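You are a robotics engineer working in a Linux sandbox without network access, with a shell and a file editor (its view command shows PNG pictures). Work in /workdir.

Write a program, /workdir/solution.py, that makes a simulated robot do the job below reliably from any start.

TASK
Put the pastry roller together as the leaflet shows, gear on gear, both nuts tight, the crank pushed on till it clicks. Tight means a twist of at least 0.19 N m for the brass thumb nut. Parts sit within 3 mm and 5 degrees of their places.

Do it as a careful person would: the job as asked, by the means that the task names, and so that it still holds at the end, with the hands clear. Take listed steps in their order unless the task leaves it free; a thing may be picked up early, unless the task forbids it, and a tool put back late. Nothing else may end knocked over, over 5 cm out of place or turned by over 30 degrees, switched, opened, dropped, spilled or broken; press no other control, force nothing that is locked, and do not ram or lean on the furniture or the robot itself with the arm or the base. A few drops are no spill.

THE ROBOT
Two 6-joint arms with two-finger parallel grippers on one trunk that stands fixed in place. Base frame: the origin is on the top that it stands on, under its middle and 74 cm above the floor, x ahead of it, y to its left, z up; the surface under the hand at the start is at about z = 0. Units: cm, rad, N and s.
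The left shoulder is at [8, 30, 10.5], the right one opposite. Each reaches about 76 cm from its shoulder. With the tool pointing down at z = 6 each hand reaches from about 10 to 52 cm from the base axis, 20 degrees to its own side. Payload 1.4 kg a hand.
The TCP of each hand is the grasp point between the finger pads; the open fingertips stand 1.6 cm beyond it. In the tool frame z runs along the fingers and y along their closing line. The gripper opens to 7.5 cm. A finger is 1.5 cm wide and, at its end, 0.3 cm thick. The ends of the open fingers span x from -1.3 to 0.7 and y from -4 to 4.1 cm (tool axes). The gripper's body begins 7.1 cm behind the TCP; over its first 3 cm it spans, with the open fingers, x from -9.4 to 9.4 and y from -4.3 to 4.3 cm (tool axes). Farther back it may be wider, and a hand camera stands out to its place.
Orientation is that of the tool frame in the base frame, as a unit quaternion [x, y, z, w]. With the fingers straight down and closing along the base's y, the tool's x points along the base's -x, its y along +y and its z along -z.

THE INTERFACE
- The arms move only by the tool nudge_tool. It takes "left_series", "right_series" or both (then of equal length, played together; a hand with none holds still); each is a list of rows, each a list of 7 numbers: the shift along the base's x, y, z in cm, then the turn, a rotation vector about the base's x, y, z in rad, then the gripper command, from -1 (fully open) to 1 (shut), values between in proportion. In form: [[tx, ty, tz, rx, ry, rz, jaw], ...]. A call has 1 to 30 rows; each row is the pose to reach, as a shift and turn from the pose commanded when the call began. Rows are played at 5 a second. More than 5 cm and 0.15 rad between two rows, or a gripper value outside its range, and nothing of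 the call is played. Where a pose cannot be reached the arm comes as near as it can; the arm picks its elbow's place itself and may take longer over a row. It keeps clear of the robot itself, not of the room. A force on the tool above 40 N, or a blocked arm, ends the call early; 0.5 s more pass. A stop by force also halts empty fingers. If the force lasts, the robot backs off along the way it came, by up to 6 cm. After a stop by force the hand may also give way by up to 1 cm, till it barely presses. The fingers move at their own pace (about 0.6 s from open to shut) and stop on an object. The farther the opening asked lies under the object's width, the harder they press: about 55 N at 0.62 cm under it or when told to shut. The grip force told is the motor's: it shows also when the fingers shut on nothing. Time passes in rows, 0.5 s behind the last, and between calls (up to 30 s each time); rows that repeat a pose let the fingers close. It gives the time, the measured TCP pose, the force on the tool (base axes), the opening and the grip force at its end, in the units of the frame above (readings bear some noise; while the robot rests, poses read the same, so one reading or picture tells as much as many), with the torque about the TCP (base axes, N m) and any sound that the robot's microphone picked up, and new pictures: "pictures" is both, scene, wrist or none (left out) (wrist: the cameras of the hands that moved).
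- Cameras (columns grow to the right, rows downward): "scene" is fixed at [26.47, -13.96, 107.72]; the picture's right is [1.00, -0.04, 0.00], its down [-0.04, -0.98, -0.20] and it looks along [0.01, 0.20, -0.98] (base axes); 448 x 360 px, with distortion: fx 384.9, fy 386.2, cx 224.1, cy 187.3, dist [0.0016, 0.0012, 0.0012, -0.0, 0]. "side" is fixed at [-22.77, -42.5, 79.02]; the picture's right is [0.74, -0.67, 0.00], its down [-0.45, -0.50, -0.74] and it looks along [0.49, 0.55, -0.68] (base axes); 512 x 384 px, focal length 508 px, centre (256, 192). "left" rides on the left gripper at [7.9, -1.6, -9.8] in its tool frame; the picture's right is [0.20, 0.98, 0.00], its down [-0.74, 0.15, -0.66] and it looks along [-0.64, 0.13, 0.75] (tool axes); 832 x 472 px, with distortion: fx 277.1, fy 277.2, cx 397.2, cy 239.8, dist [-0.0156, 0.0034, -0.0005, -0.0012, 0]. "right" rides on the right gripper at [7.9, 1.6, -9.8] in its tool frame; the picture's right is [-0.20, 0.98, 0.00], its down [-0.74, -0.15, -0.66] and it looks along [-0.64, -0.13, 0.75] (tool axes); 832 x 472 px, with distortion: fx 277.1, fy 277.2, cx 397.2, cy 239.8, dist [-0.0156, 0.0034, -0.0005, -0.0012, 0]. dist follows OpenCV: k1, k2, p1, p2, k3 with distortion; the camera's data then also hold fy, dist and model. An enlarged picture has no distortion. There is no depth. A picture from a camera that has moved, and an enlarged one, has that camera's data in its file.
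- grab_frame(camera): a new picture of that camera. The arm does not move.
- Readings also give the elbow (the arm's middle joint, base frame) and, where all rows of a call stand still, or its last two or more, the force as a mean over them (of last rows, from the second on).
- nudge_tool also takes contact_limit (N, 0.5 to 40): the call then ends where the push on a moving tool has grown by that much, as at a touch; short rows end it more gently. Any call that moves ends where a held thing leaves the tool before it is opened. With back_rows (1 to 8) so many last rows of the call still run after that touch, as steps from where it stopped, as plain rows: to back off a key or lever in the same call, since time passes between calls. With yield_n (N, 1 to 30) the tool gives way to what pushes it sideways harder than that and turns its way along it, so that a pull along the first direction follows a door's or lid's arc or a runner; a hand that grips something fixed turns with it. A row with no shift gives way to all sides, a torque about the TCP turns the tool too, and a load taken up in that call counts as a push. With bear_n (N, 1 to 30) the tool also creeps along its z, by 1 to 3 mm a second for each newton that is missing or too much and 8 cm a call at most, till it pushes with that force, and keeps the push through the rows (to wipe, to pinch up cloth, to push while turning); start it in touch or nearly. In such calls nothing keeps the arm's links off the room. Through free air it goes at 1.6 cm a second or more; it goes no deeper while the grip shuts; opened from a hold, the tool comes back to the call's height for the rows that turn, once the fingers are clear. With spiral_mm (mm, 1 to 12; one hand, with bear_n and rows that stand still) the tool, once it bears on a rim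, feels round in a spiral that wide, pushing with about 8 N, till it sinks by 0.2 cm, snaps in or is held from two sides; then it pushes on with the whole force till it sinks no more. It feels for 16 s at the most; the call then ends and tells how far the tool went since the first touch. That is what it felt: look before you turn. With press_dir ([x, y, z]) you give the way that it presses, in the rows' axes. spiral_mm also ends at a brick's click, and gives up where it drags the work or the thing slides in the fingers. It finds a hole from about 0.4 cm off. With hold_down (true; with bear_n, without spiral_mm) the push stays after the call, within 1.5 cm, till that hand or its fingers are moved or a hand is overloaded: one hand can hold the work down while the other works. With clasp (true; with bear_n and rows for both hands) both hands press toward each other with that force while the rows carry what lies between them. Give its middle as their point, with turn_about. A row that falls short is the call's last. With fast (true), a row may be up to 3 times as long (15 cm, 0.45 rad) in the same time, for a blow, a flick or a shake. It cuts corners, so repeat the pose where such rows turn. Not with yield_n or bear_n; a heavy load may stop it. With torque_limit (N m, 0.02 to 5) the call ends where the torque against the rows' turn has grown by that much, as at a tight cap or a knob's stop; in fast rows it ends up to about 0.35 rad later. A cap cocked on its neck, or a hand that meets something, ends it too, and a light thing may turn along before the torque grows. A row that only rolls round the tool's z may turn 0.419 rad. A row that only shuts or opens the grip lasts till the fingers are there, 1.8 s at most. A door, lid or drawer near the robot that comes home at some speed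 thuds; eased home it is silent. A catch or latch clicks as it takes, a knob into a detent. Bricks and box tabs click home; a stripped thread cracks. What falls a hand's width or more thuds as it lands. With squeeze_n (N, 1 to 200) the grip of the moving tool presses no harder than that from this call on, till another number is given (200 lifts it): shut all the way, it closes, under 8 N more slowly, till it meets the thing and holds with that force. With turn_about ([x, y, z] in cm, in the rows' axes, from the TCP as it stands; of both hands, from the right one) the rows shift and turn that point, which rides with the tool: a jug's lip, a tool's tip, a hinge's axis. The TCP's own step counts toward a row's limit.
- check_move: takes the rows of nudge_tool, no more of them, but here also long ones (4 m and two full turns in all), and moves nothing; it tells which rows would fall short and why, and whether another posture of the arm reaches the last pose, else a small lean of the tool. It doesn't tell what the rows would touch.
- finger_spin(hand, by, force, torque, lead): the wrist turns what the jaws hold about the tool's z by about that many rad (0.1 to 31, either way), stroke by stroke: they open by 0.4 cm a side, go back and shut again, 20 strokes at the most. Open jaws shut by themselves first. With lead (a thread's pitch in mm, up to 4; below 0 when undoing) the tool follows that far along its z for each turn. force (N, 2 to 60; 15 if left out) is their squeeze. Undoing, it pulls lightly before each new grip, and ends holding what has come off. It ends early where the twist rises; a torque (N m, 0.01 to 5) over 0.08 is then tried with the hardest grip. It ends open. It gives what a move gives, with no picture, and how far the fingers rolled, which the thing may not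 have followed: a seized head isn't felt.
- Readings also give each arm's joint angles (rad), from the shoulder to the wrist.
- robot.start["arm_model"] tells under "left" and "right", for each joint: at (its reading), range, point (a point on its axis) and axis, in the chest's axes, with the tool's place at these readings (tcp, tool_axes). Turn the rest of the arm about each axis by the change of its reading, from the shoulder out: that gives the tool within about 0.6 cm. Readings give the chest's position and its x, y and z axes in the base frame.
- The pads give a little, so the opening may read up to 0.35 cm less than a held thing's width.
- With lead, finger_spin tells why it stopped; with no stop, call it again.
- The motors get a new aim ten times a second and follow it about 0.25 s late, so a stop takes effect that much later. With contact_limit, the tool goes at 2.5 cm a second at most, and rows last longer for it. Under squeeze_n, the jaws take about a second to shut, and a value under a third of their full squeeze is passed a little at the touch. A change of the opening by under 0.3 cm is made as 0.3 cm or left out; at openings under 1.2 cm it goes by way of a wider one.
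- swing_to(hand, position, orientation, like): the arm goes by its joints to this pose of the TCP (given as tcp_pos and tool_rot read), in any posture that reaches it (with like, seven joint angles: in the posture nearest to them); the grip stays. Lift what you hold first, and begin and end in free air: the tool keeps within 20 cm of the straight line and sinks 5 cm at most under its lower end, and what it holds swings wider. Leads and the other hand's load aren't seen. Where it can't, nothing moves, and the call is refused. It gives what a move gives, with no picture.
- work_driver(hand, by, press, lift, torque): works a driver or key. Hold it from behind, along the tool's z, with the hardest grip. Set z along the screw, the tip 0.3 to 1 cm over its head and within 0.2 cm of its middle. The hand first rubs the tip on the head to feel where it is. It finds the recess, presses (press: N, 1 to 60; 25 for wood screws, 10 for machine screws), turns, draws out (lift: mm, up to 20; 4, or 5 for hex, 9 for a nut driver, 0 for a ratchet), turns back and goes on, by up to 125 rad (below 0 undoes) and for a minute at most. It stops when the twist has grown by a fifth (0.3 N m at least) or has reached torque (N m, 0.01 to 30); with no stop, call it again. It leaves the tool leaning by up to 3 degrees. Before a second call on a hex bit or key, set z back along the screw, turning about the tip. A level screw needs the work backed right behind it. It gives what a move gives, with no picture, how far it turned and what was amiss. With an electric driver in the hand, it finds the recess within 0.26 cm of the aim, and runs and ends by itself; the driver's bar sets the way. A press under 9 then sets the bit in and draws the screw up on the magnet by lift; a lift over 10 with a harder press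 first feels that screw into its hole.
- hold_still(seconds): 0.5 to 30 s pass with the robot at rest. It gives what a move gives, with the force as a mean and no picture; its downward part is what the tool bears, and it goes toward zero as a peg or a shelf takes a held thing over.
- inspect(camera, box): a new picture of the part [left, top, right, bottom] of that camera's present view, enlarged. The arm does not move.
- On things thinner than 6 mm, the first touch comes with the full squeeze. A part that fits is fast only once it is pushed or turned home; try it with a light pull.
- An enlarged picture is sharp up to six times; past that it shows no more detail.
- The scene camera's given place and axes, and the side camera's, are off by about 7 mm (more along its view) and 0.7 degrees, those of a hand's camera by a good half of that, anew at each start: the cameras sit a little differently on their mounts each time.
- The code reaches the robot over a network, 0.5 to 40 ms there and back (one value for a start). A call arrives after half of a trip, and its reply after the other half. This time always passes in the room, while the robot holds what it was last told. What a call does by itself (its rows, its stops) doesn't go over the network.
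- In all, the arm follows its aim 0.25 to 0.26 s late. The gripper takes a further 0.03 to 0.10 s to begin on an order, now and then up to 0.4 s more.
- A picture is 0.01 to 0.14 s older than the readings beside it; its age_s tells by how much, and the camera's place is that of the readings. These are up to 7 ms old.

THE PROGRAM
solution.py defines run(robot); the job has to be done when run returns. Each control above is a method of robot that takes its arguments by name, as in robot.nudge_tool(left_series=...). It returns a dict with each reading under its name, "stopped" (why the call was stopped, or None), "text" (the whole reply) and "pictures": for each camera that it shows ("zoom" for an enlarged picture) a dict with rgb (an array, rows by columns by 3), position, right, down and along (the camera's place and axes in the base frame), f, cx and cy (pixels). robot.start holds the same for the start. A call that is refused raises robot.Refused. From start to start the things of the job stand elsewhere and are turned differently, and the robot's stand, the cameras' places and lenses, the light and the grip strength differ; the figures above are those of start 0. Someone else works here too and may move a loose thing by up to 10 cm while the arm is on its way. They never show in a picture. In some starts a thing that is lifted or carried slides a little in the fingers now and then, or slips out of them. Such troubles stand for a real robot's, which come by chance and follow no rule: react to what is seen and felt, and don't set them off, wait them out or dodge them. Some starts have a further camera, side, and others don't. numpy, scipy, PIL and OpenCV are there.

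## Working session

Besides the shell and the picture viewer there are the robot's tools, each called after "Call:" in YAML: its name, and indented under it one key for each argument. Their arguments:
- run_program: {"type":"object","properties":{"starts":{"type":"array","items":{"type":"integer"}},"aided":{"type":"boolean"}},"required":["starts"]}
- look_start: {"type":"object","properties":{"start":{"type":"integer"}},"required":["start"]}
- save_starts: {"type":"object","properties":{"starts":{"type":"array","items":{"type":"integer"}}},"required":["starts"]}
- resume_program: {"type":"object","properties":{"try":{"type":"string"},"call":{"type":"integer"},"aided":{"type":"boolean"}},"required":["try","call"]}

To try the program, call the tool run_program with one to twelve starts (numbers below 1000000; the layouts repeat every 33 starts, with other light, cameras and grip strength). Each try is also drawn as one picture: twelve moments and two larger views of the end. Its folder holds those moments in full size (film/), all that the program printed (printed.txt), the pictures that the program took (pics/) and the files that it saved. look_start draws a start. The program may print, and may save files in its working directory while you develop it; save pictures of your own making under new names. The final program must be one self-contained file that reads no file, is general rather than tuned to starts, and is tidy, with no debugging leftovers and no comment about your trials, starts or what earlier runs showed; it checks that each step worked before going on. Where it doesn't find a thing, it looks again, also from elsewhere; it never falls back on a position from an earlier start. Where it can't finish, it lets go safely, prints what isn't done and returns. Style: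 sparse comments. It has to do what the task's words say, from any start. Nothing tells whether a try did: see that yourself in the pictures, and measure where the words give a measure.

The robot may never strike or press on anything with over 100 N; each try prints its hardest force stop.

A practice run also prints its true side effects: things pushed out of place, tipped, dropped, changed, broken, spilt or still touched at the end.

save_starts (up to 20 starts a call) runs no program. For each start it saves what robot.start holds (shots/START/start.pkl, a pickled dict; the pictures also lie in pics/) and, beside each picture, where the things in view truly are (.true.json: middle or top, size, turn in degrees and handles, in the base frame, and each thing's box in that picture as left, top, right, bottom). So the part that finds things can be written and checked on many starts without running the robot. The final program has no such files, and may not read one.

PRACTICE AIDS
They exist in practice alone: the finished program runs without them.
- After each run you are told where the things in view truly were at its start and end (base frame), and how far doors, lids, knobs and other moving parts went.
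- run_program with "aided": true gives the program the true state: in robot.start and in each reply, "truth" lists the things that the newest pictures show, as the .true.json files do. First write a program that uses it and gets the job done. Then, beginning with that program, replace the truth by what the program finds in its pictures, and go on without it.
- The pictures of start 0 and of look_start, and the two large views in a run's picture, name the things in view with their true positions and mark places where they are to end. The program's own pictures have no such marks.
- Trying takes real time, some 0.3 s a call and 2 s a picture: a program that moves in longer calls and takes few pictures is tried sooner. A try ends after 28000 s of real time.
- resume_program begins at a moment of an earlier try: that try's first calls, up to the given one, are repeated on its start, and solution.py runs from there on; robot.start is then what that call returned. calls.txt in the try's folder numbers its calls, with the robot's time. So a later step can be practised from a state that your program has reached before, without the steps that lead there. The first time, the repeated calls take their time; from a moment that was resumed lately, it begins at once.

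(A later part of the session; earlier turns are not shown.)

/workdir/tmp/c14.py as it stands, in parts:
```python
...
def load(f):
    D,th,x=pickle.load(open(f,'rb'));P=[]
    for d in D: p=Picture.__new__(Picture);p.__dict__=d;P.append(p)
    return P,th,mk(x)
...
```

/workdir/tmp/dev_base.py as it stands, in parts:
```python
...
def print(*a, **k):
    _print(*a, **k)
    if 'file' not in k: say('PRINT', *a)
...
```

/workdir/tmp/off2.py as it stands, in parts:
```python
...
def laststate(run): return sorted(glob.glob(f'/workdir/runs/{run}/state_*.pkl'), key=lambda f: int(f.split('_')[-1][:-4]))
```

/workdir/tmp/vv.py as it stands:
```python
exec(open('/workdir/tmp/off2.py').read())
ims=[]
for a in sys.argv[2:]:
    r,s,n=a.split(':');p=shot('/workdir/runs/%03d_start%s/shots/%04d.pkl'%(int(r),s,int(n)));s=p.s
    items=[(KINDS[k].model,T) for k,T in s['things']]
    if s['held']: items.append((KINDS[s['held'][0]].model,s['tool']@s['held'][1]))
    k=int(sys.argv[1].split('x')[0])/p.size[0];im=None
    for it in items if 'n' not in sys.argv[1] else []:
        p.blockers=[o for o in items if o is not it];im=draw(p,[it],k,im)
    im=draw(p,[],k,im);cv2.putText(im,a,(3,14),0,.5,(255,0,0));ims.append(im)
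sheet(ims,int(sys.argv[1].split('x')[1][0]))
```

```bash
cd /workdir; cat tmp/off2.py; cat tmp/lib.py; cat > tmp/q1.py <<'E'
from off2 import *
import pickle
for n in (81,87,91,97):
    d=pickle.load(open('/workdir/runs/031_start28/shots/%04d.pkl'%n,'rb'))
    print(n,d['side'],d['q'].round(3),d['tool'][:3,3],d['tool'][:3,2])
E
cd tmp; python q1.py; cd ..; python tmp/vv.py 620x2 31:28:81 31:28:87
```

```text
exec(open('/workdir/tmp/lib.py').read())
class Fake: start = pickle.load(open('/workdir/shots/0/start.pkl', 'rb'))
def state(path):
    st = pickle.load(open(path, 'rb'))
    c = Cell(Fake); c.fixtures = [TRUNK, FAR_SIDE]
    def th(d):
        t = Thing(KINDS[d['kind']], d['pose']); t.__dict__.update({k: v for k, v in d.items() if k != 'kind'}); return t
    c.frame, c.trays, c.parts = th(st['frame']), [th(d) for d in st['trays']], [th(d) for d in st['parts']]
    for a, d in zip(c.arms, st['arms']):
        a.__dict__.update(d); a.calibrate(a.errors); a.held = None if d['held'] is None else c.parts[d['held']]
        a.housing = camera_model(a.given_mount)
    c.join(c.parts[0],c.parts[0].seat)
    return c
def shot(path, c=None):
    s = pickle.load(open(path, 'rb')); d = dict(s['data']); d['rgb'] = cv2.imdecode(d['rgb'], -1)
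    p = Picture(d, s['camera'], [(fingers_model(round(s['opening'], 1)), s['tool']), (PALM, s['tool'])], s['white']); p.s = s; p.q = s['q']
    if c: p.arm = c.arms[s['side'] == 'right']; p.arm.update(p)
    return p
def laststate(run): return sorted(glob.glob(f'/workdir/runs/{run}/state_*.pkl'), key=lambda f: int(f.split('_')[-1][:-4]))
import pickle,sys,os,time,glob
for f in sorted(glob.glob('/workdir/src/[1-9]*.py')): exec(compile(open(f).read(),f,'exec'))
np.set_printoptions(precision=3,suppress=True,linewidth=200)
Model.halo=getattr(Model,'halo',.05)
def draw(p,items,k=1,im=None,gamma=.75):
    if im is None: im=cv2.resize((255*np.clip(p.rgb/230,0,1)**gamma).astype(np.uint8),None,fx=k,fy=k,interpolation=cv2.INTER_CUBIC if k>1 else cv2.INTER_AREA)
    for n,(m,T) in enumerate(items):
        P,t=p.visible(m,T)
        for e in(-.25,0,.25):
            for u,v in p.project(apply(inv(p.camera)@T,P+e*m.spacing*t))*k:
                if 0<=u<im.shape[1]-1 and 0<=v<im.shape[0]-1: im[int(v),int(u)]=[(255,0,255),(0,80,255)][n%2 if len(items)==2 else 0]
    return im
def sheet(ims,cols,name='/workdir/tmp/a.png',w=None):
    if w: ims=[cv2.resize(i,(w,int(i.shape[0]*w/i.shape[1])),interpolation=cv2.INTER_AREA) for i in ims]
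    h=max(i.shape[0] for i in ims);w=max(i.shape[1] for i in ims)
    ims=[np.pad(i,((0,h-i.shape[0]),(0,w-i.shape[1]),(0,0))) for i in ims];ims+=[ims[0]*0]*(-len(ims)%cols)
    cv2.imwrite(name,np.vstack([np.hstack(ims[k:k+cols]) for k in range(0,len(ims),cols)])[...,::-1])
def bundle(views,build,par,free,reaches,prior=.3):
    """views: dicts(pics,T,spread[,prior]); build(par,view)->Model"""
    par0=dict(par);nv=len(views)
    for reach in reaches:
        rows=[];cache={}
        for vi,v in enumerate(views):
            v.setdefault('prior',v['T'].copy())
            for p in v['pics']:
                key=getattr(p,'key',0)
                if key not in cache: cache[key]=(build(par,key),[build({**par,k:par[k]+1e-6},key) for k in free])
                m,ms=cache[key];T=v['T'];eye=(inv(T)@p.camera)[:3,3]
                e=edge_equations(p,m,T,reach)
                if e is None: continue
                allp,_=outline(m.edges,eye);P,_=p.visible(m,T)
                from scipy.spatial import cKDTree
                D=[]
                for m2 in ms:
                    q,_=outline(m2.edges,eye);d,i=cKDTree(q).query(P);dp=(q[i]-P)/1e-6;dp[d>1e-4]=0;D.append(np.sum(dp*e[0][:,:3],1))
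                J=np.zeros((len(P),6*nv+len(free)));J[:,6*vi:6*vi+6]=e[0]
                if free: J[:,6*nv:]=np.array(D).T
                rows.append((J,e[1],e[2]))
        J,r,c=map(np.concatenate,zip(*rows));B=np.zeros((J.shape[1],)*2);off=np.zeros(J.shape[1])
        for vi,v in enumerate(views): B[6*vi:6*vi+6,6*vi:6*vi+6]=np.linalg.inv(v['spread']);off[6*vi:6*vi+6]=twist(inv(v['prior'])@v['T'])
        for j,k in enumerate(free): B[6*nv+j,6*nv+j]=1/prior**2;off[6*nv+j]=par[k]-par0[k]
        x=np.zeros(len(off))
        for width in(6,4,3,2,2,2):
            w=c/(1+((r-J@x)/width)**2)**2;H=J.T*w@J+B;x=np.linalg.solve(H,J.T*w@r-B@off)
        for vi,v in enumerate(views): v['T']=v['T']@untwist(x[6*vi:6*vi+6])
        for j,k in enumerate(free): par[k]+=x[6*nv+j]
    sd=np.sqrt(np.diag(np.linalg.inv(H)))[6*nv:]
    print('med',np.median(np.abs(r[c>0])).round(2),'found',(w.sum()/c.sum()).round(2),' '.join(f'{k}={par[k]:.3f}±{s:.3f}' for k,s in zip(free,sd)))
def say(*a): print(*a)
81 right [ 1.125  0.405 -0.506  1.394 -0.008  0.36 ] [22.49   2.719 18.282] [ 0.066  0.138 -0.988]
87 right [ 1.139  0.381 -0.449  1.424 -0.007  0.38 ] [21.205  1.29  17.765] [ 0.037  0.081 -0.996]
91 right [ 1.132  0.41  -0.498  1.424 -0.007  0.368] [21.883  2.09  17.932] [ 0.046  0.099 -0.994]
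97 right [ 1.136  0.392 -0.465  1.428 -0.016  0.373] [21.555  1.404 17.785] [ 0.046  0.079 -0.996]
```

View /workdir/runs/031_start28/film.png

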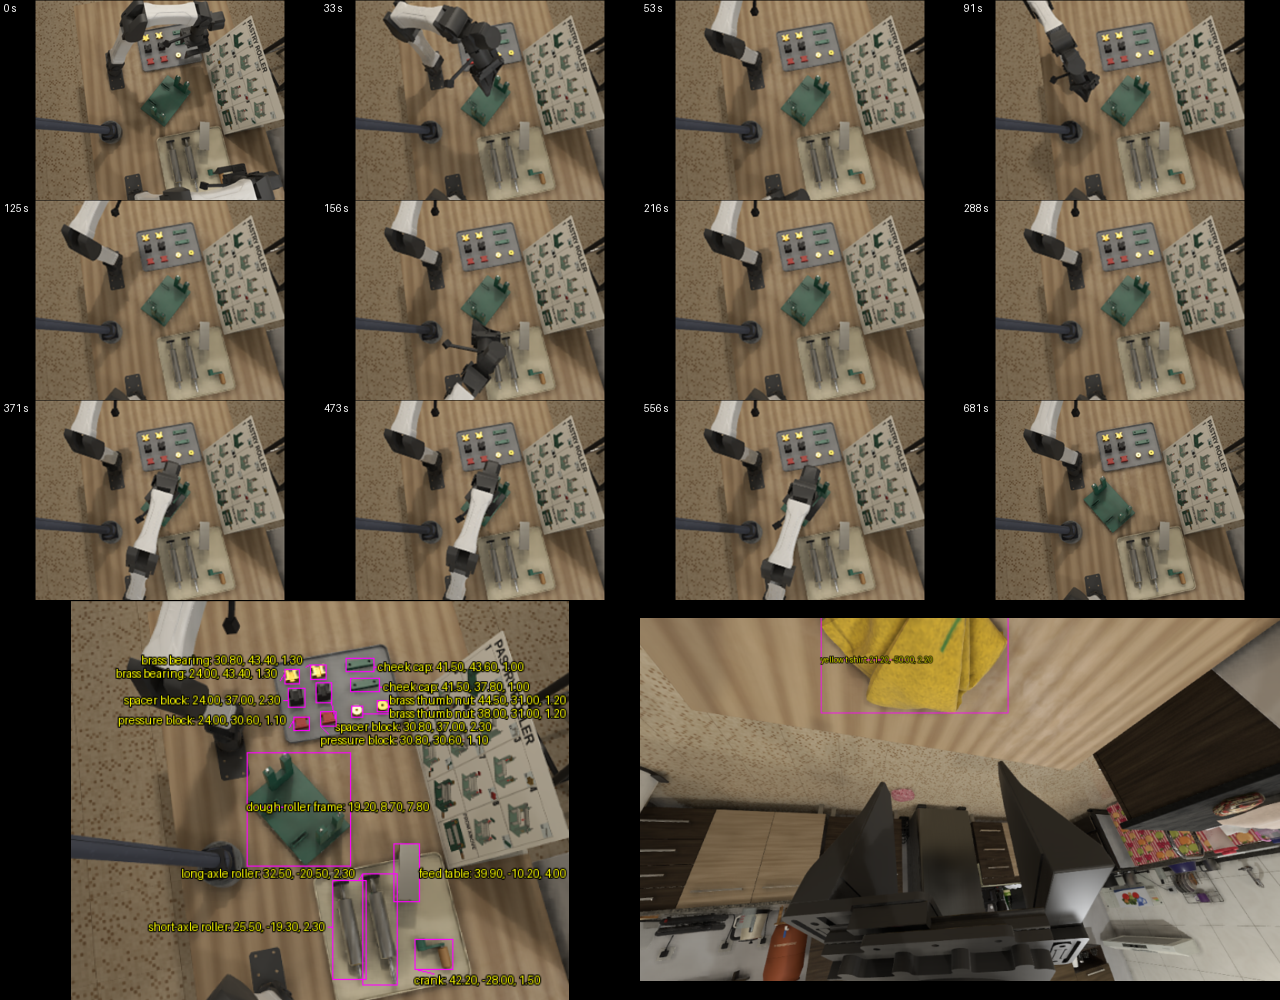

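```bash
cd /workdir; cat > tmp/q1.py <<'E'
from off2 import *
import pickle
for f in sorted(glob.glob('/workdir/runs/03[01]_start*')):
    st=pickle.load(open(laststate(f.split('/')[-1])[0],'rb'))
    print(f.split('/')[-1],[a['errors'][:6] for a in st['arms']])
s=pickle.load(open('/workdir/shots/28/start.pkl','rb'))
print([(j['at'],j['range']) for j in s['arm_model']['right']['joints']] if 'joints' in s['arm_model']['right'] else s['arm_model']['right'])
E
cd tmp; python q1.py; cd ..; cat src/6_cell.py
```

```text
030_start1 [array([-0.002,  0.004,  0.001,  0.015,  0.02 , -0.001]), array([ 0.011,  0.016, -0.013,  0.005, -0.012,  0.012])]
030_start12 [array([ 0.011, -0.006,  0.001,  0.032,  0.008, -0.021]), array([ 0.025,  0.003,  0.008, -0.015, -0.016,  0.029])]
030_start33 [array([-0.006,  0.006, -0.015,  0.001,  0.043,  0.024]), array([ 0.006,  0.005, -0.005, -0.026,  0.005,  0.001])]
030_start37 [array([-0.011,  0.014, -0.006, -0.035,  0.005,  0.021]), array([-0.008, -0.002,  0.005, -0.015, -0.001,  0.01 ])]
030_start42 [array([ 0.005,  0.007,  0.004,  0.027,  0.019, -0.031]), array([ 0.027,  0.004, -0.017,  0.006, -0.039,  0.021])]
030_start47 [array([-0.019,  0.005, -0.011, -0.002, -0.026,  0.065]), array([-0.034,  0.013, -0.002,  0.049,  0.025,  0.072])]


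# ---------------------------------------------------------------- the cell

TABLE = (12, 52), (-70, 66)
LIKELY = 0.85  # the least score of a thing that is there
TRAYS = {'narrow tray': [name for name in ('cap', 'pressure block', 'spacer', 'bearing', 'nut') for _ in range(2)],
         'wide tray': ['short roller', 'short roller', 'crank', 'feed table']}


def levelled(T, z=FEET):
    return flat(*T[:2, 3], heading(T), z)


def askew(T):
    return norm(T[2, :2]) > 2 * DEG


class Cell:
    """The arms and what is known of the things on the table."""

    def __init__(self, robot):
        self.robot = robot
        self.arms = [Arm(self, 'left'), Arm(self, 'right')]
        self.frame, self.trays, self.parts, self.fixtures = None, [], [], [TRUNK, UNSEEN]
        self.mounted, self.assembly, self.sounds = [], FRAME, ''

    def call(self, name, **arguments):
        reply = getattr(self.robot, name)(**arguments)
        self.sounds += str(reply.get('heard', ''))
        if 'left_tcp_pos' in reply:
            for arm in self.arms:
                arm.take(reply)
        return reply

    def other(self, arm):
        return self.arms[arm is self.arms[0]]

    def things(self, ignore=()):
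        """The model and pose of all that stands on the table."""
        ignore = [None, *ignore] + [arm.held for arm in self.arms] + [part for part in self.parts if part.lost]
        return [(model, np.eye(4)) for model in self.fixtures] + [
            (thing.model, thing.pose) for thing in [self.frame] + self.trays + self.parts if thing not in ignore]

    def floor(self, spots):
        """The height of what lies under spots: the table, a tray or the frame's base."""
        tops = [(tray, TRAY_FLOOR) for tray in self.trays] + [(self.frame, FEET + 1.2)]
        return np.max([thing.covers(spots, 0) * top for thing, top in tops], 0)

    def grounded(self, part):
        """A loose part's pose, raised where it seems to reach into what it lies on."""
        return shift(0, 0, np.clip(self.floor(part.centre) - part.points[:, 2].min(), 0, 0.6)) @ part.pose

    # Calibration: joint offsets, the arms' stands and the cameras' mounts, from the fingers and the frame

    def sight_fingers(self, arm):
        tips = np.array([(0, side * y, z) for side in (-1, 1) for y, z in ((4, 1.6), (5, -3))])
        picture, model = arm.look(apply(arm.tool, tips), 1.2), fingers_model(round(arm.opening, 1))
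        picture.camera, picture.hand = arm.given_mount, []
        spread = spread_of(0.4, 0.4 * DEG, arm.mount[:3, 3])
        T = capture([picture], model, np.eye(4), spread, 0.3)
        T, told, found = fit([picture], model, T, spread, 0.15, np.eye(4))
        if found > 0.5:
            arm.finger_sighting = inv(arm.given_mount) @ T, weight_of(told, 0.04, 0.3 * DEG)
            arm.width = 0.0

    def sight_frame(self, picture):
        """Looks for the frame in one picture whose camera may be some degrees off."""
        picture.arm.update(picture)
        known = picture.arm.sightings
        region = np.add.outer(self.frame.pose[:2, 3], (-6, 6)) if known else TABLE
        results = [(0, None, None)]
        for T in ([self.frame.pose] if known else []) + search([picture], KINDS['frame'], region, 4, lambda _: FEET):
            spread = spread_of(0.4, 2.5 * DEG, (inv(T) @ picture.camera)[:3, 3]) + spread_of(0.5, 1.5 * DEG)
            T = capture([picture], FRAME, T, spread, 0.7, 400)
            for reach in (0.7, 0.3):
                T, told, found = fit([picture], FRAME, T, 16 * spread, reach)
            results.append((found * min(1, evidence(picture, FRAME, T[None], 0.2)[2, 0] / 0.6), T, told))
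            if known and results[-1][0] > 0.5:
                break
        found, T, told = max(results, key=lambda result: result[0])
        if found > 0.45:
            picture.arm.sightings.append((picture.q, inv(picture.camera) @ T, weight_of(told, 0.04, 0.12 * DEG)))
            self.frame = self.frame or Thing(KINDS['frame'], T)
            self.calibrate()

    def calibrate(self):
        def misses(x):
            rows = []
            for arm, errors in zip(self.arms, x[:36].reshape(2, 18)):
                arm.calibrate(errors)
                rows.append((errors - ERROR_MEANS) / ERROR_SIZES)
                rows.append((arm.pose_at(inverse(np.eye(4), HOME)) - arm.base @ HOME)[:3, 3] / 0.12)
                if arm.finger_sighting:
                    rows.append(arm.finger_sighting[1] @ twist(inv(arm.mount @ arm.finger_sighting[0])))
                if arm.sightings:
                    q, seen, weights = map(np.array, zip(*arm.sightings))
                    off = twist(inv(arm.pose_at(q) @ arm.mount @ seen) @ flat(*x[36:], FEET))
                    rows.append(np.einsum('nij,nj->ni', weights, off).ravel())
            return np.concatenate(rows)

        x = np.r_[self.arms[0].errors, self.arms[1].errors, self.frame.pose[:2, 3], heading(self.frame.pose)]
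        for loss in ('soft_l1', 'cauchy'):
            x = least_squares(misses, x, loss=loss, f_scale=2, x_scale='jac', max_nfev=25).x
        self.frame.pose = flat(*x[36:], FEET)
        misses(x)

    # Survey

    def survey(self):
        for arm in self.arms:
            arm.line(shift(0, 0, max(2, 22 - arm.tool[2, 3])) @ arm.tool, 2.5)
        for arm in self.arms:
            arm.park()
        pictures = self.look_over(0)
        for _ in range(2):
            pictures += [] if self.frame else self.look_over(0.2)
        if not self.frame:
            raise Failed('the frame was not found')
        for arm in self.arms:
            for _ in range(12):
                if len(arm.sightings) < 6 or not arm.finger_sighting:
                    arm.face(thinned(self.frame.points, 30), 24, 38, 0.4)
                    if not arm.finger_sighting:
                        self.sight_fingers(arm)
                    self.sight_frame(arm.look(self.frame.points if arm.sightings else None, 2))
            arm.park()
            if len(arm.sightings) < 4:
                raise Failed(f'the {arm.side} camera could not make out the frame')
        for picture in pictures:
            picture.arm.update(picture)
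        self.find_parts(pictures)
        self.fixtures = [TRUNK, FAR_SIDE]
        self.tell_rollers_apart()

    def look_over(self, variety):
        pictures = []
        for arm in self.arms:
            for y in (48, 26, 6):
                spots = grid((18, 50), (y - 18, y + 19), 6) * [1, arm.sign]
                arm.face(np.c_[spots, np.ones(len(spots))], 34, 48, variety)
                if not arm.finger_sighting:
                    self.sight_fingers(arm)
                    arm.play(arm.goal, settle=True)
                pictures.append(arm.look())
            arm.park()
        for picture in pictures[::-1]:
            self.sight_frame(picture)
        return pictures

    def nearer(self, point):
        return min(self.arms, key=lambda arm: norm(arm.stand[:2, 3] - point[:2]))

    def view(self, region, count, near=30):
        """Pictures of a region of the table from fresh viewpoints."""
        spots = grid(*region, near / 6)
        points = np.vstack([np.c_[spots, np.full(len(spots), z)] for z in (0, 5)])
        arm, pictures = self.nearer(region.mean(1)), []
        self.other(arm).park()
        for _ in range(count):
            arm.face(points, near, 1.5 * near, 0.08)
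            pictures.append(arm.look(points, near / 10))
        return pictures

    def find_parts(self, overviews):
        for name, contents in TRAYS.items():
            trays = locate(overviews, KINDS[name], ((22, 44), TABLE[1]), 4, lambda _: 0, [self.frame] + self.trays, blur=0.5)
            region = around(trays[0].points, 0) if trays else np.array(TABLE)
            pictures, wanted = self.view(region, 2), list(contents)
            say('tray', [(t.centre, round(t.score, 2)) for t in trays[:2]])
            if trays and trays[0].score > LIKELY:
                tray = trays[0]
                tray.pose = levelled(fit(pictures, tray.model, tray.pose, lying(tray.pose, 0.7, 2 * DEG, 0.1), 0.7)[0], 0)
                self.trays.append(tray)
            for margin, least in ((0, 0.95), (5, 0.9), (12, LIKELY), (40, LIKELY)):
                region = np.clip(region + [-margin, margin], *np.array(TABLE).T[..., None])
                pictures += (self.view(region, 2) if margin else []) + (overviews if margin == 12 else [])
                for name in list(wanted):
                    part = self.find(KINDS[name], pictures, region + [-2, 2], [KINDS[name].rests], [self.frame])
                    if part and part.score > least:
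                        self.parts.append(part)
                        wanted.remove(name)
                if not wanted:
                    break
            else:
                raise Failed(f'not found: {", ".join(wanted)}')

    def tell_rollers_apart(self):
        rollers, signs = [part for part in self.parts if part.kind.name == 'short roller'], np.zeros(2)
        ends = around(np.vstack([apply(part.pose, AXLE_END.points) for part in rollers]), 3)
        for _ in range(3):
            for picture, (i, part) in itertools.product(self.view(ends, 2, 20), enumerate(rollers)):
                T = fit([picture], part.model, part.pose, lying(part.pose, 0.3, DEG), 0.4)[0]
                signs[i] += fit([picture], AXLE_END, T, spread_of(0.04, 0.1 * DEG), 0.08)[2]
            say('rollers', signs)
            if np.ptp(signs) > 0.5:
                break
        longer = rollers[signs.argmax()]
        longer.kind, longer.model = KINDS['long roller'], LONG_ROLLER

    def find(self, kind, pictures, region, groups, taken, **options):
        """The likeliest part of a kind that is not known yet, lying in one of the groups of rests; or None."""
        taken = taken + [part for part in self.parts if not part.lost]
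        most = max(3, int(3 + 2 * kind.model.radius) // len(groups))
        things = [thing for rests in groups
                  for thing in locate(pictures, kind, region, most, self.floor, taken, rests, **options)]
        say('found', kind.name, [(t.centre, t.pose[2, :3].round(1), round(float(t.score), 2)) for t in sorted(things, key=lambda t: -t.score)[:1 + 4 * (len(groups) > 1)]])

        def worth(thing):
            return thing.score + 0.25 * np.log1p(sum(len(p.visible(thing.model, thing.pose)[0]) for p in pictures))

        return max((thing for thing in things if thing.score > LIKELY), key=worth, default=None)

    def confirm(self, part, pictures):
        """Whether a loose part lies about where it was; if so, its pose is refined."""
        for picture in pictures:
            picture.blockers = self.things([part])
            picture.explain([other for other in self.parts if other is not part and not other.lost])
        spread = lying(part.pose, 0.4, 0.5 / part.model.radius, 0.15, 0.4 * DEG)
        T = capture(pictures, part.model, part.pose, spread, 0.3, 200)
        T, _, found = fit(pictures, part.model, T, spread, 0.2, part.pose)
        score = merit(pictures, part.model, T[None], 0.25)[0]
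        say('confirm', part.kind.name, round(found, 2), round(score, 2), twist(inv(part.pose) @ T))
        for picture in pictures:
            picture.blockers = []
        part.lost = found < 0.22 or found + score < LIKELY
        part.pose = part.pose if part.lost else T
        return not part.lost

    def make_out(self, part, pictures, region):
        """Looks for a lost part in pictures, then from close by to tell how it lies."""
        kind = part.kind
        groups, taken = [kind.rests] + [[T] for T in kind.falls], [self.frame] * (kind.colour == 'green')
        if thing := self.find(kind, pictures, region, groups, taken):
            part.pose, part.lost, region = thing.pose, False, around(thing.points, 1)
            pictures = self.view(region, 2, 11 + 2 * kind.model.radius ** 0.9)
            part.lost = True
            if thing := self.find(kind, pictures, region, groups, taken, blur=0.2, tilt=3 * DEG):
                part.pose, part.lost = thing.pose, False

    def find_again(self, part):
        """Looks for a lost part round its last place, then farther off; checks its neighbours on the way."""
        last = part.centre[:2]
        tiles = sorted(grid((21, 45), (-55, 56), 22), key=lambda tile: norm(tile - last))
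        for centre in [last, last, *tiles]:
            region = np.clip(centre[:, None] + [-13, 13], *np.array(TABLE).T[..., None])
            pictures = self.view(region, 2)
            for other in self.parts:
                if other.seat is None and not other.lost and norm(other.centre[:2] - centre) < 10:
                    self.confirm(other, pictures)
            self.make_out(part, pictures, region)
            if not part.lost:
                return
        raise Failed(f'the {part.kind.name} was not found again')

    def find_lost(self):
        for _ in range(6):
            for part in self.parts:
                if part.lost:
                    self.find_again(part)

    def place_frame(self, T):
        self.frame.pose = T
        for part in self.mounted:
            part.pose = T @ part.seat

    def join(self, part, seat):
        """Notes where in the frame a part sits; None if it is loose."""
        part.seat, self.assembly = seat, Model(0.2).add(FRAME, np.eye(4))
        self.mounted = [part for part in self.parts if part.seat is not None]
        for part in self.mounted:
            self.assembly.add(part.model, part.seat, part.model is not CAP)
        self.assembly.gathered()
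        self.place_frame(self.frame.pose)

    def fit_frame(self, pictures, prior, spread, reach, blockers=()):
        """The frame's pose by all that is mounted, and the share of edges found."""
        for picture in pictures:
            picture.blockers = self.things([self.frame, *self.mounted]) + [(part.model, part.pose) for part in blockers]
            picture.explain(blockers)
        starts = [self.frame.pose] + ([capture(pictures, self.assembly, prior, spread, reach, 300, 600)] if reach > 0.2 else [])
        fits = [fit(pictures, self.assembly, start, spread, reach, prior)[::2] for start in starts]
        say('see_frame', [round(f[1], 2) for f in fits], twist(inv(self.frame.pose) @ max(fits, key=lambda result: result[1])[0]) * [1, 1, 1, 57, 57, 57])
        return max(fits, key=lambda result: result[1])

    def see_frame(self, pictures):
        """Whether the frame stands about where it was; if so, its pose is refined."""
        spread = lying(self.frame.pose, 0.8, 4 * DEG, 0.25, (0.5 if self.mounted else 2) * DEG)
        T, found = self.fit_frame(pictures, self.frame.pose, spread, 0.55)
        if found > 0.3:
            self.place_frame(T if askew(T) else levelled(T))
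        return found > 0.3

    def find_frame(self):
        last = self.frame.pose
        for margin in (0, 8, 14):
            region = around(apply(last, FRAME.points), margin)
            pictures = self.view(region, 2 if margin else 1)
            others = [thing.pose for thing in locate(pictures, KINDS['frame'], region, 3, lambda _: FEET)] if margin else []
            for T in others + [last]:
                self.place_frame(T)
                if self.see_frame(pictures):
                    return
        raise Failed('the frame was not found again')Traceback (most recent call last):
  File "/workdir/tmp/q1.py", line 4, in <module>
    st=pickle.load(open(laststate(f.split('/')[-1])[0],'rb'))
                        ~~~~~~~~~~~~~~~~~~~~~~~~~~~^^^
IndexError: list index out of range
```

```bash
cd /workdir; cat src/8_parts.py
```

```text
# ---------------------------------------------------------- choosing grips

def ease(arm, part, tools, away, opening):
    """How freely the open hand gets to each tool pose from a shift away; -inf where it can't."""
    shape, tools = tools.shape[:-2], tools.reshape(-1, 4, 4)
    _, firsts, copies = np.unique(tools.round(2) + 0.0, axis=0, return_index=True, return_inverse=True)
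    q = arm.joints_for(np.array([np.eye(4), shift(away)])[:, None] @ tools[firsts])
    slack = np.minimum.reduce([leeway(q), q[..., 2] + 1.05, 1.25 - np.abs(q[..., 4])]).min(0)
    gaps = np.ones(len(firsts))
    for postures in q:
        good = (slack > 0.07) & (gaps > 0.08)
        if good.any():
            gaps[good] = np.minimum(gaps[good], arm.gaps(postures[good], min(opening, 7.5), [part], False, 0.7, True))
    scores = 2 * np.minimum(slack, 0.25) + 0.5 * np.minimum(gaps, 0.6) + np.abs(tools[firsts, 2, 2])
    return np.where((slack > 0.07) & (gaps > 0.08), scores, -np.inf)[copies].reshape(shape)


def lying_ease(cell, part, poses):
    """By pose, then arm and grip."""
    tools = poses[:, None] @ part.kind.grips
    return np.hstack([ease(arm, part, tools, 4 * Z, part.kind.width + 1.5) for arm in cell.arms])


def righting_ease(cell, part, poses):
    """By pose, then arm and pinch; far more for pinches that come from nearer the part's top."""
    kind, scores = part.kind, np.empty((len(poses), 2, len(part.kind.pinches)))
    for (i, arm), span in itertools.product(enumerate(cell.arms), set(kind.spans)):
        tools = poses[:, None] @ kind.pinches[kind.spans == span]
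        scores[:, i, kind.spans == span] = ease(arm, part, tools, 4 * Z, span + 1.5)
    return (scores - 10 * kind.pinches[:, 2, 2]).reshape(len(poses), -1)


def seat_ease(cell, part, seat, grips):
    """By twin, then arm and grip; less where the camera would have a poor view of the seat's mouth."""
    tools, out = seat.pose @ part.kind.twins[:, None] @ grips, cell.frame.pose[:3, :3] @ seat.out
    mouth, away, scores = seat.pose[:3, 3] + (seat.depth + 0.4) * seat.out, (seat.depth - seat.release + 0.5) * out, []
    for arm in cell.arms:
        eyes = (tools @ arm.mount)[..., :3, 3] + seat.depth * seat.out
        poor = 1.5 * cell.assembly.hides(mouth, eyes, 0.25) + 0.7 * np.maximum(0, 4 - cell.assembly.distance(eyes))
        released = shift(seat.release * out) @ cell.frame.pose @ tools
        scores.append(ease(arm, part, released, away, part.kind.width + 0.7) - poor)
    return np.hstack(scores)


def free_spots(cell, part, count, rests):
    """Poses in which a part can be laid in a tray or on the table between the trays, and a bonus for room."""
    random, sides = np.random.default_rng(0), [thing.centre[1] for thing in cell.trays + [cell.frame]]
    poses = flat(*random.uniform((10, min(sides) - 12, 0), (45, max(sides) + 12, 2 * np.pi), (6000, 3)).T)
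    poses = poses @ np.array(rests)[random.integers(len(rests), size=len(poses))]
    points = apply(poses, thinned(part.model.points, 50))
    in_tray = np.any([tray.covers(points, -1.8).all(1) for tray in cell.trays], 0)
    on_table = ~np.any([tray.covers(points, 1.5).any(1) for tray in cell.trays], 0)
    on_table &= (poses[:, 1, 3] > min(sides)) & (poses[:, 1, 3] < max(sides))
    poses[in_tray, 2, 3] += TRAY_FLOOR
    poses = poses[in_tray | on_table][:6 * count]
    room = clearance([(part.model, poses)], cell.things([part, *cell.trays]), 3, floor=False)
    bonus = 0.2 * room - 0.05 * np.maximum(0, 20 - norm(poses[:, :2, 3]))
    return poses[room > 1.2][:count], bonus[room > 1.2][:count, None]


def plan(cell, seat, parts):
    """A part for a seat, the arm and grip, and either its twin in the seat or a spot from which it can get there."""
    taking = np.vstack([lying_ease(cell, part, cell.grounded(part)[None]) for part in parts])
    part = parts[taking.max(1).argmax()]
    seating = seat_ease(cell, part, seat, part.kind.grips)
    worth, spot = np.where(seating > seating.max() - 1.2, seating, -np.inf).max(0), None
    if not np.isfinite(taking + worth).any():
        spots, bonus = free_spots(cell, part, 200, part.kind.rests)
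        laying = lying_ease(cell, part, spots) + bonus
        for _ in range(3):
            onward = (laying + (laying + worth).max(1, keepdims=True)) / 3
            worth = onward.max(0)
            if np.isfinite(taking + worth).any():
                spot = spots[onward[:, np.argmax(taking.max(0) + worth)].argmax()]
                break
        else:
            part.lost = True
            raise Failed(f'no hand can bring the {part.kind.name} to its place')
    best = np.argmax(taking.max(0) + worth)
    arm, grip = divmod(best, len(part.kind.grips))
    twin = part.kind.twins[seating[:, best].argmax()]
    return parts[taking[:, best].argmax()], cell.arms[arm], part.kind.grips[grip], twin, spot


# ------------------------------------------------------- taking and laying

def see_held(cell, arm, doubt, picture=None):
    """Whether the part can be made out in the fingers, about as thought or slid; if so, its grip is refined."""
    part, expected, M = arm.held, arm.tool @ arm.grip, inv(arm.grip)
    picture = picture or arm.look(apply(expected, part.model.points), 1.5)
    picture.blockers, best, most = cell.things(), 0.0, 12
    for sunk, slide, swing, enough in ((0, doubt, 15 * doubt, 0.58), (0.7, 0.3, 4, 0.55), (0, 0.6, 8, 0.33), (0, 0.9, 30, 0)):
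        prior = shift(0, 0, -sunk) @ expected
        spread = spread_of((slide, 0.05, slide), np.array([0.8, swing, 0.8]) * DEG, M[:3, 3] + M[:3, 2], M[:3, :3])
        T = capture([picture], part.model, prior, spread, 0.3, 400) if slide > doubt else prior
        T, _, found = fit([picture], part.model, T, spread, max(0.1, 1.5 * doubt), prior)
        matches = found * len(picture.visible(part.model, T)[0])
        say('see_held', slide, round(found, 2), twist(inv(expected) @ T) * [1, 1, 1, 57, 57, 57], round(matches))
        if found > 1.15 * best and matches > 1.15 * most:
            best, most, part.pose = found, matches, T
        if best > enough:
            break
    if best > 0.2:
        arm.grip = inv(arm.tool) @ part.pose
    return best > 0.2


def pick(cell, arm, part, grip, width):
    cell.other(arm).park()
    arm.width, arm.trim = min(7.5, width + 1.5), np.zeros(6)
    arm.travel(arm.nearest(shift(0, 0, 4) @ part.pose @ grip))
    if not cell.confirm(part, [arm.look(part.points, 1.5)]):
        raise Failed(f'the {part.kind.name} is not where it was')
    if width > 6:
        arm.reach(shift(0, 0, 2) @ part.pose @ grip, 0.1)
    arm.reach(part.pose @ grip, 0.15)
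    part.lost = True
    if norm(arm.miss()) > 0.6:
        raise Failed(f'the hand did not get down to the {part.kind.name}')
    arm.jaws(0)
    say('gripped', arm.opening, arm.miss())
    if abs(arm.opening + 0.1 - width) > 0.3:
        arm.jaws(width + 1.5)
        raise Failed(f'the fingers did not close on the {part.kind.name}')
    arm.held, arm.grip, arm.hold_width, arm.trim = part, inv(arm.tool) @ part.pose, arm.opening, np.zeros(6)
    arm.grip[1, 3] -= (arm.grip @ grip)[1, 3]
    if not see_held(cell, arm, 0.15):
        let_go(arm, 1.5, 5 * Z)
        raise Failed(f'the {part.kind.name} cannot be made out in the fingers')
    part.lost = False
    arm.line(shift(0, 0, 4) @ arm.tool)


def let_go(arm, spare, away):
    arm.release()
    arm.jaws(arm.hold_width + 0.08 + spare)
    arm.trim = np.zeros(6)
    arm.line(shift(away) @ arm.pose_at(arm.goal), 1.2)


def lay_down(cell, arm, spot, sure=True):
    """Unless it is sure to stay as laid, the part has to be found anew."""
    part = arm.held
    arm.travel(arm.nearest(shift(0, 0, 4) @ spot @ inv(arm.grip)), settle=True)
    arm.learn(0.8)
    seen = see_held(cell, arm, 0.1)
    arm.line(shift(0, 0, -0.2) @ spot @ inv(arm.grip), 0.6, settle=True)
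    say('laid', arm.miss())
    let_go(arm, 1.5, 5 * Z)
    part.pose, part.lost = spot, not (seen and sure)


def on_edge(part, spots, grip):
    """The spots, tilted a little where that spares the hand a steep lean; let go there, the part drops into place."""
    along, centre = (spots @ inv(grip))[:, :3, 2], shift(part.model.centre)
    tilt = np.clip(np.arccos(np.clip(-along[:, 2], -1, 1)) - 36 * DEG, 0, 15 * DEG)
    tilted = spots @ centre
    tilted[:, :3, :3] = rot(unit(np.cross(along, -Z)) * tilt[:, None]) @ tilted[:, :3, :3]
    return spots @ inv(resting(part.model, spots)) @ resting(part.model, tilted @ inv(centre))


def put_aside(cell, arm):
    """Lays the held part down upright, or else so that it can be taken from nearer its top."""
    part = arm.held
    sides = [T for T in part.kind.falls if T[2, 2] < 0.5]
    as_held = [resting(part.model, turn(Y, np.pi) @ pose(arm.grip[:3, :3]))]
    for rests in filter(len, (part.kind.rests, sides, as_held)):
        spots, bonus = free_spots(cell, part, 500, rests)
        tilted = on_edge(part, spots, arm.grip) if len(part.kind.falls) else spots
        scores = ease(arm, part, tilted @ inv(arm.grip), 4 * Z, arm.hold_width + 1.5) + bonus[:, 0]
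        best = [i for i in np.argsort(-scores)[:120] if np.isfinite(scores[i])]
        if best and rests is sides:
            scores[best] += righting_ease(cell, part, spots[best]).max(1).clip(-50)
        if best:
            return lay_down(cell, arm, tilted[max(best, key=scores.__getitem__)], sure=False)
    raise Failed(f'there is no place to lay the {part.kind.name}')


def turn_upright(cell, part):
    for attempt in itertools.count():
        if not part.tipped:
            return
        scores = righting_ease(cell, part, cell.grounded(part)[None])[0]
        if attempt == 5 or not np.isfinite(scores).any():
            part.lost = True
            raise Failed(f'the {part.kind.name} could not be turned upright')
        arm, best = divmod(scores.argmax(), len(part.kind.pinches))
        say('RIGHT', part.kind.name, arm, part.pose[2, :3], part.kind.pinches[best][:3, 2], part.kind.spans[best], (part.pose @ part.kind.pinches[best])[:3, 2])
        pick(cell, cell.arms[arm], part, part.kind.pinches[best], part.kind.spans[best])
        put_aside(cell, cell.arms[arm])
        cell.find_lost()


def fetch(cell, seat):
    """Takes a part for a seat in a grip that fits there, laying it down for a new grip if need be."""
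    parts = [part for part in cell.parts if part.kind is seat.kind and part.seat is None]
    for _ in range(5):
        cell.find_lost()
        for part in parts:
            turn_upright(cell, part)
        part, arm, grip, twin, spot = plan(cell, seat, parts)
        say('FETCH', part.kind.name, arm.side, grip[:3, 3], grip[:3, 2], rotvec(twin[:3, :3]) / DEG, spot is not None and (spot[:2, 3], heading(spot) / DEG))
        pick(cell, arm, part, grip, part.kind.width)
        if spot is None:
            return Fitting(cell, arm, seat, twin)
        lay_down(cell, arm, spot)
    raise Failed(f'the {seat.kind.name} could not be taken')


# ------------------------------------------------------------ fitting parts

class Fitting:
    """Bringing the part in an arm's fingers into its seat."""

    def __init__(self, cell, arm, seat, twin):
        self.cell, self.arm, self.seat, self.part, self.landmark = cell, arm, seat, arm.held, cell.assembly
        scores = seat_ease(cell, arm.held, seat, inv(arm.grip)[None])[:, cell.arms.index(arm)]
        self.twin = arm.held.kind.twins[scores.argmax()] if np.isfinite(scores).any() else twin

    @property
    def place(self):
        return self.cell.frame.pose @ self.seat.pose

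    @property
    def outward(self):
        return self.place[:3, :3] @ self.seat.out

    def tool(self, out):
        """The tool pose that holds the part so many cm out of its seat."""
        return self.place @ shift(np.multiply.outer(out, self.seat.out)) @ self.twin @ inv(self.arm.grip)

    def offset(self):
        return (inv(self.place) @ self.arm.tool @ self.arm.grip)[:3, 3]

    def out(self):
        return self.offset() @ self.seat.out

    def push(self, force):
        """What to add to the aims to push the part inward."""
        return self.arm.yielding(self.arm.goal, self.place[:3, 3], -force * self.outward)

    def see(self, doubt):
        """Measures the held part and the frame about its seat in one picture."""
        cell, arm, seat, part = self.cell, self.arm, self.seat, self.part
        mouth = shift((seat.depth - 1) * self.outward) @ self.place
        picture = arm.look(np.vstack(apply(np.array([mouth, arm.tool @ arm.grip]), part.model.points)), 1 + 12 * doubt)
        if not see_held(cell, arm, 0.03 + doubt / 6, picture if doubt < 0.1 else None):
            raise Failed(f'the {part.kind.name} cannot be made out in the fingers')
        centre = (inv(cell.frame.pose) @ mouth)[:3, 3]
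        level = flat(*mouth[:2, 3], heading(mouth), FEET) @ shift(-centre * [1, 1, 0])
        spread = spread_of((doubt, doubt, 0.02), np.array([0.25, 0.25, 4 * doubt]) * DEG, centre)
        T, found = cell.fit_frame([picture], level, spread, 1.5 * doubt, [part])
        if found > 0.25:
            cell.place_frame(T)
        return found > 0.25

    def lowest(self):
        """How deep the fingers can go with the part and still open."""
        outs = np.linspace(0, self.seat.release + 0.7 * (self.seat.release > 0), 10)
        q = self.arm.joints_for(self.tool(outs))
        gaps = np.where(leeway(q) > 0, self.arm.gaps(q, self.part.kind.width + 0.7, load=False), -1)
        say('lowest', gaps, leeway(q).min())
        if gaps.max() < -0.15:
            raise Failed(f'the {self.part.kind.name} sits badly in the fingers')
        return outs[np.argmax(gaps >= min(0.15, gaps.max()))]

    def sink(self, out, enough, step, aside=np.eye(4)):
        """Aims the part at so many cm out and tells whether it got in far enough; if need be, it feels round."""
        arm = self.arm
        arm.line(aside @ self.tool(out), step)
        for radius in (0.25, 0.5, 0.8):
            say('after', self.offset(), arm.reading['force'])
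            if self.out() < enough:
                break
            waggle = self.place @ turn(self.seat.out, 0.1 * radius * np.sin(np.arange(13) * np.pi / 3)) @ inv(self.place)
            circle = shift(radius * np.vstack([spokes(self.outward, 12), 0 * Z])) @ waggle @ aside @ self.tool(out)
            arm.play(arm.nearest(circle), self.push(1 if self.seat.out is Z else 4))
        return self.out() < enough

    def caught(self):
        """Whether the seat holds the part from all sides."""
        places, T = [], self.arm.pose_at(self.arm.goal)
        for aside in 0.9 * spokes(self.outward, 3):
            self.arm.line(shift(aside) @ T)
            places.append(self.offset())
        self.arm.line(T, settle=True)
        say('caught', norm(places - np.mean(places, 0)).mean(), np.array(places).ravel())
        return norm(places - np.mean(places, 0)).mean() < 0.55

    def enter(self):
        """Lines the part up by sight and brings it into the mouth of its seat."""
        arm, depth = self.arm, self.seat.depth
        self.lowest()
        arm.travel(arm.nearest(self.tool(depth + self.seat.wait)), settle=True)
        arm.learn(0.8)
        if not (self.see(0.4) or self.see(0.9)):
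            raise Failed('the frame is not where it was')
        across = unit(np.cross(self.outward, self.part.centre - arm.camera[:3, 3]))
        along = np.cross(self.outward, across)
        for aside in shift(0.25 * np.array([0 * Z, 0 * Z, along, -along, across, -across])):
            self.lowest()
            arm.reach(self.tool(depth + 0.4), 0.3)
            self.see(0.08)
            arm.reach(aside @ self.tool(depth + 0.3))
            say('before', self.offset())
            if self.sink(depth - 0.8, depth - 0.45, 0.3, aside) and (self.part.model is not NUT or self.caught()):
                return
            arm.line(self.tool(depth + 0.8))
            self.see(0.25)
        raise Failed(f'the {self.part.kind.name} did not go in')

    def lower(self):
        """Whether the part slides down its seat as far as the fingers can follow."""
        seat = self.seat
        *stages, last = np.linspace(seat.depth - 0.8, self.lowest(), int((seat.depth - seat.release) / 2.7) + 2)[1:]
        say('seated', last)
        return (all(self.sink(out, out + 0.7, 0.7) for out in stages)
                and self.sink(last - 0.2, last + 0.25 + 0.5 * seat.release, 0.7))

    def leave(self, spare, height):
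        let_go(self.arm, spare, height * Z)
        self.cell.join(self.part, self.seat.pose @ self.twin)

    def gauge(self):
        """How far the part is seen to stand out of its seat; None if it is not there."""
        cell, seat, part, frame = self.cell, self.seat, self.part, self.cell.frame.pose
        picture = self.arm.look(apply(self.place, part.model.points), 4)
        picture.blockers = cell.things([cell.frame, *cell.mounted]) + [(part.model, part.pose)]
        spread = spread_of(0.25, (0.3 * DEG, 0.3 * DEG, DEG), seat.pose[:3, 3])
        seen = fit([picture], self.landmark, frame, spread, 0.35)[0]
        picture.blockers = [(model, seen @ inv(frame) @ T) for model, T in cell.things([part])]
        poses = seen @ seat.pose @ part.kind.twins
        home = poses[merit([picture], part.model, poses, 0.4).argmax()]
        spread = spread_of(0.06 + 0.4 * seat.out, (2 + 3 * seat.out) * DEG)
        starts = home, capture([picture], part.model, home, spread, 0.25, 200)
        T, _, found = max((fit([picture], part.model, T, spread, 0.15, home) for T in starts), key=lambda f: f[2])
        say('gauge', part.kind.name, round(found, 2), twist(inv(home) @ T) * [1, 1, 1, 57, 57, 57], (inv(self.place) @ seen @ seat.pose)[:3, 3])
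        out = (inv(home) @ T)[:3, 3] @ seat.out
        return out if found > 0.35 and out > -0.4 else None

    def check(self, allowed):
        """Sees that the part is home: looks again if in doubt, and presses it down if it stands proud."""
        cell, arm, part = self.cell, self.arm, self.part
        for attempt in range(6):
            out = self.gauge()
            if out is not None and out < allowed:
                return
            if out is not None and attempt % 2 and self.seat.out is Z:
                arm.width = part.kind.width - 0.9
                above = self.tool(self.seat.depth + 3)
                arm.travel(arm.nearest(above))
                arm.line(self.tool(self.seat.release), settle=True)
                arm.line(above)
            else:
                arm.face(thinned(part.points, 20), 12, 24, 0.3)
        cell.join(part, None)
        part.lost = True
        raise Failed(f'the {part.kind.name} is not in its place')

    def set_in(self):
        for _ in range(3):
            self.enter()
            if self.lower():
                return self.leave(0.7, max(2.5, self.seat.depth - self.out() + 2))
            self.arm.line(self.tool(self.seat.depth + 1), 0.7)
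        raise Failed(f'the {self.part.kind.name} stuck on its way in')
```

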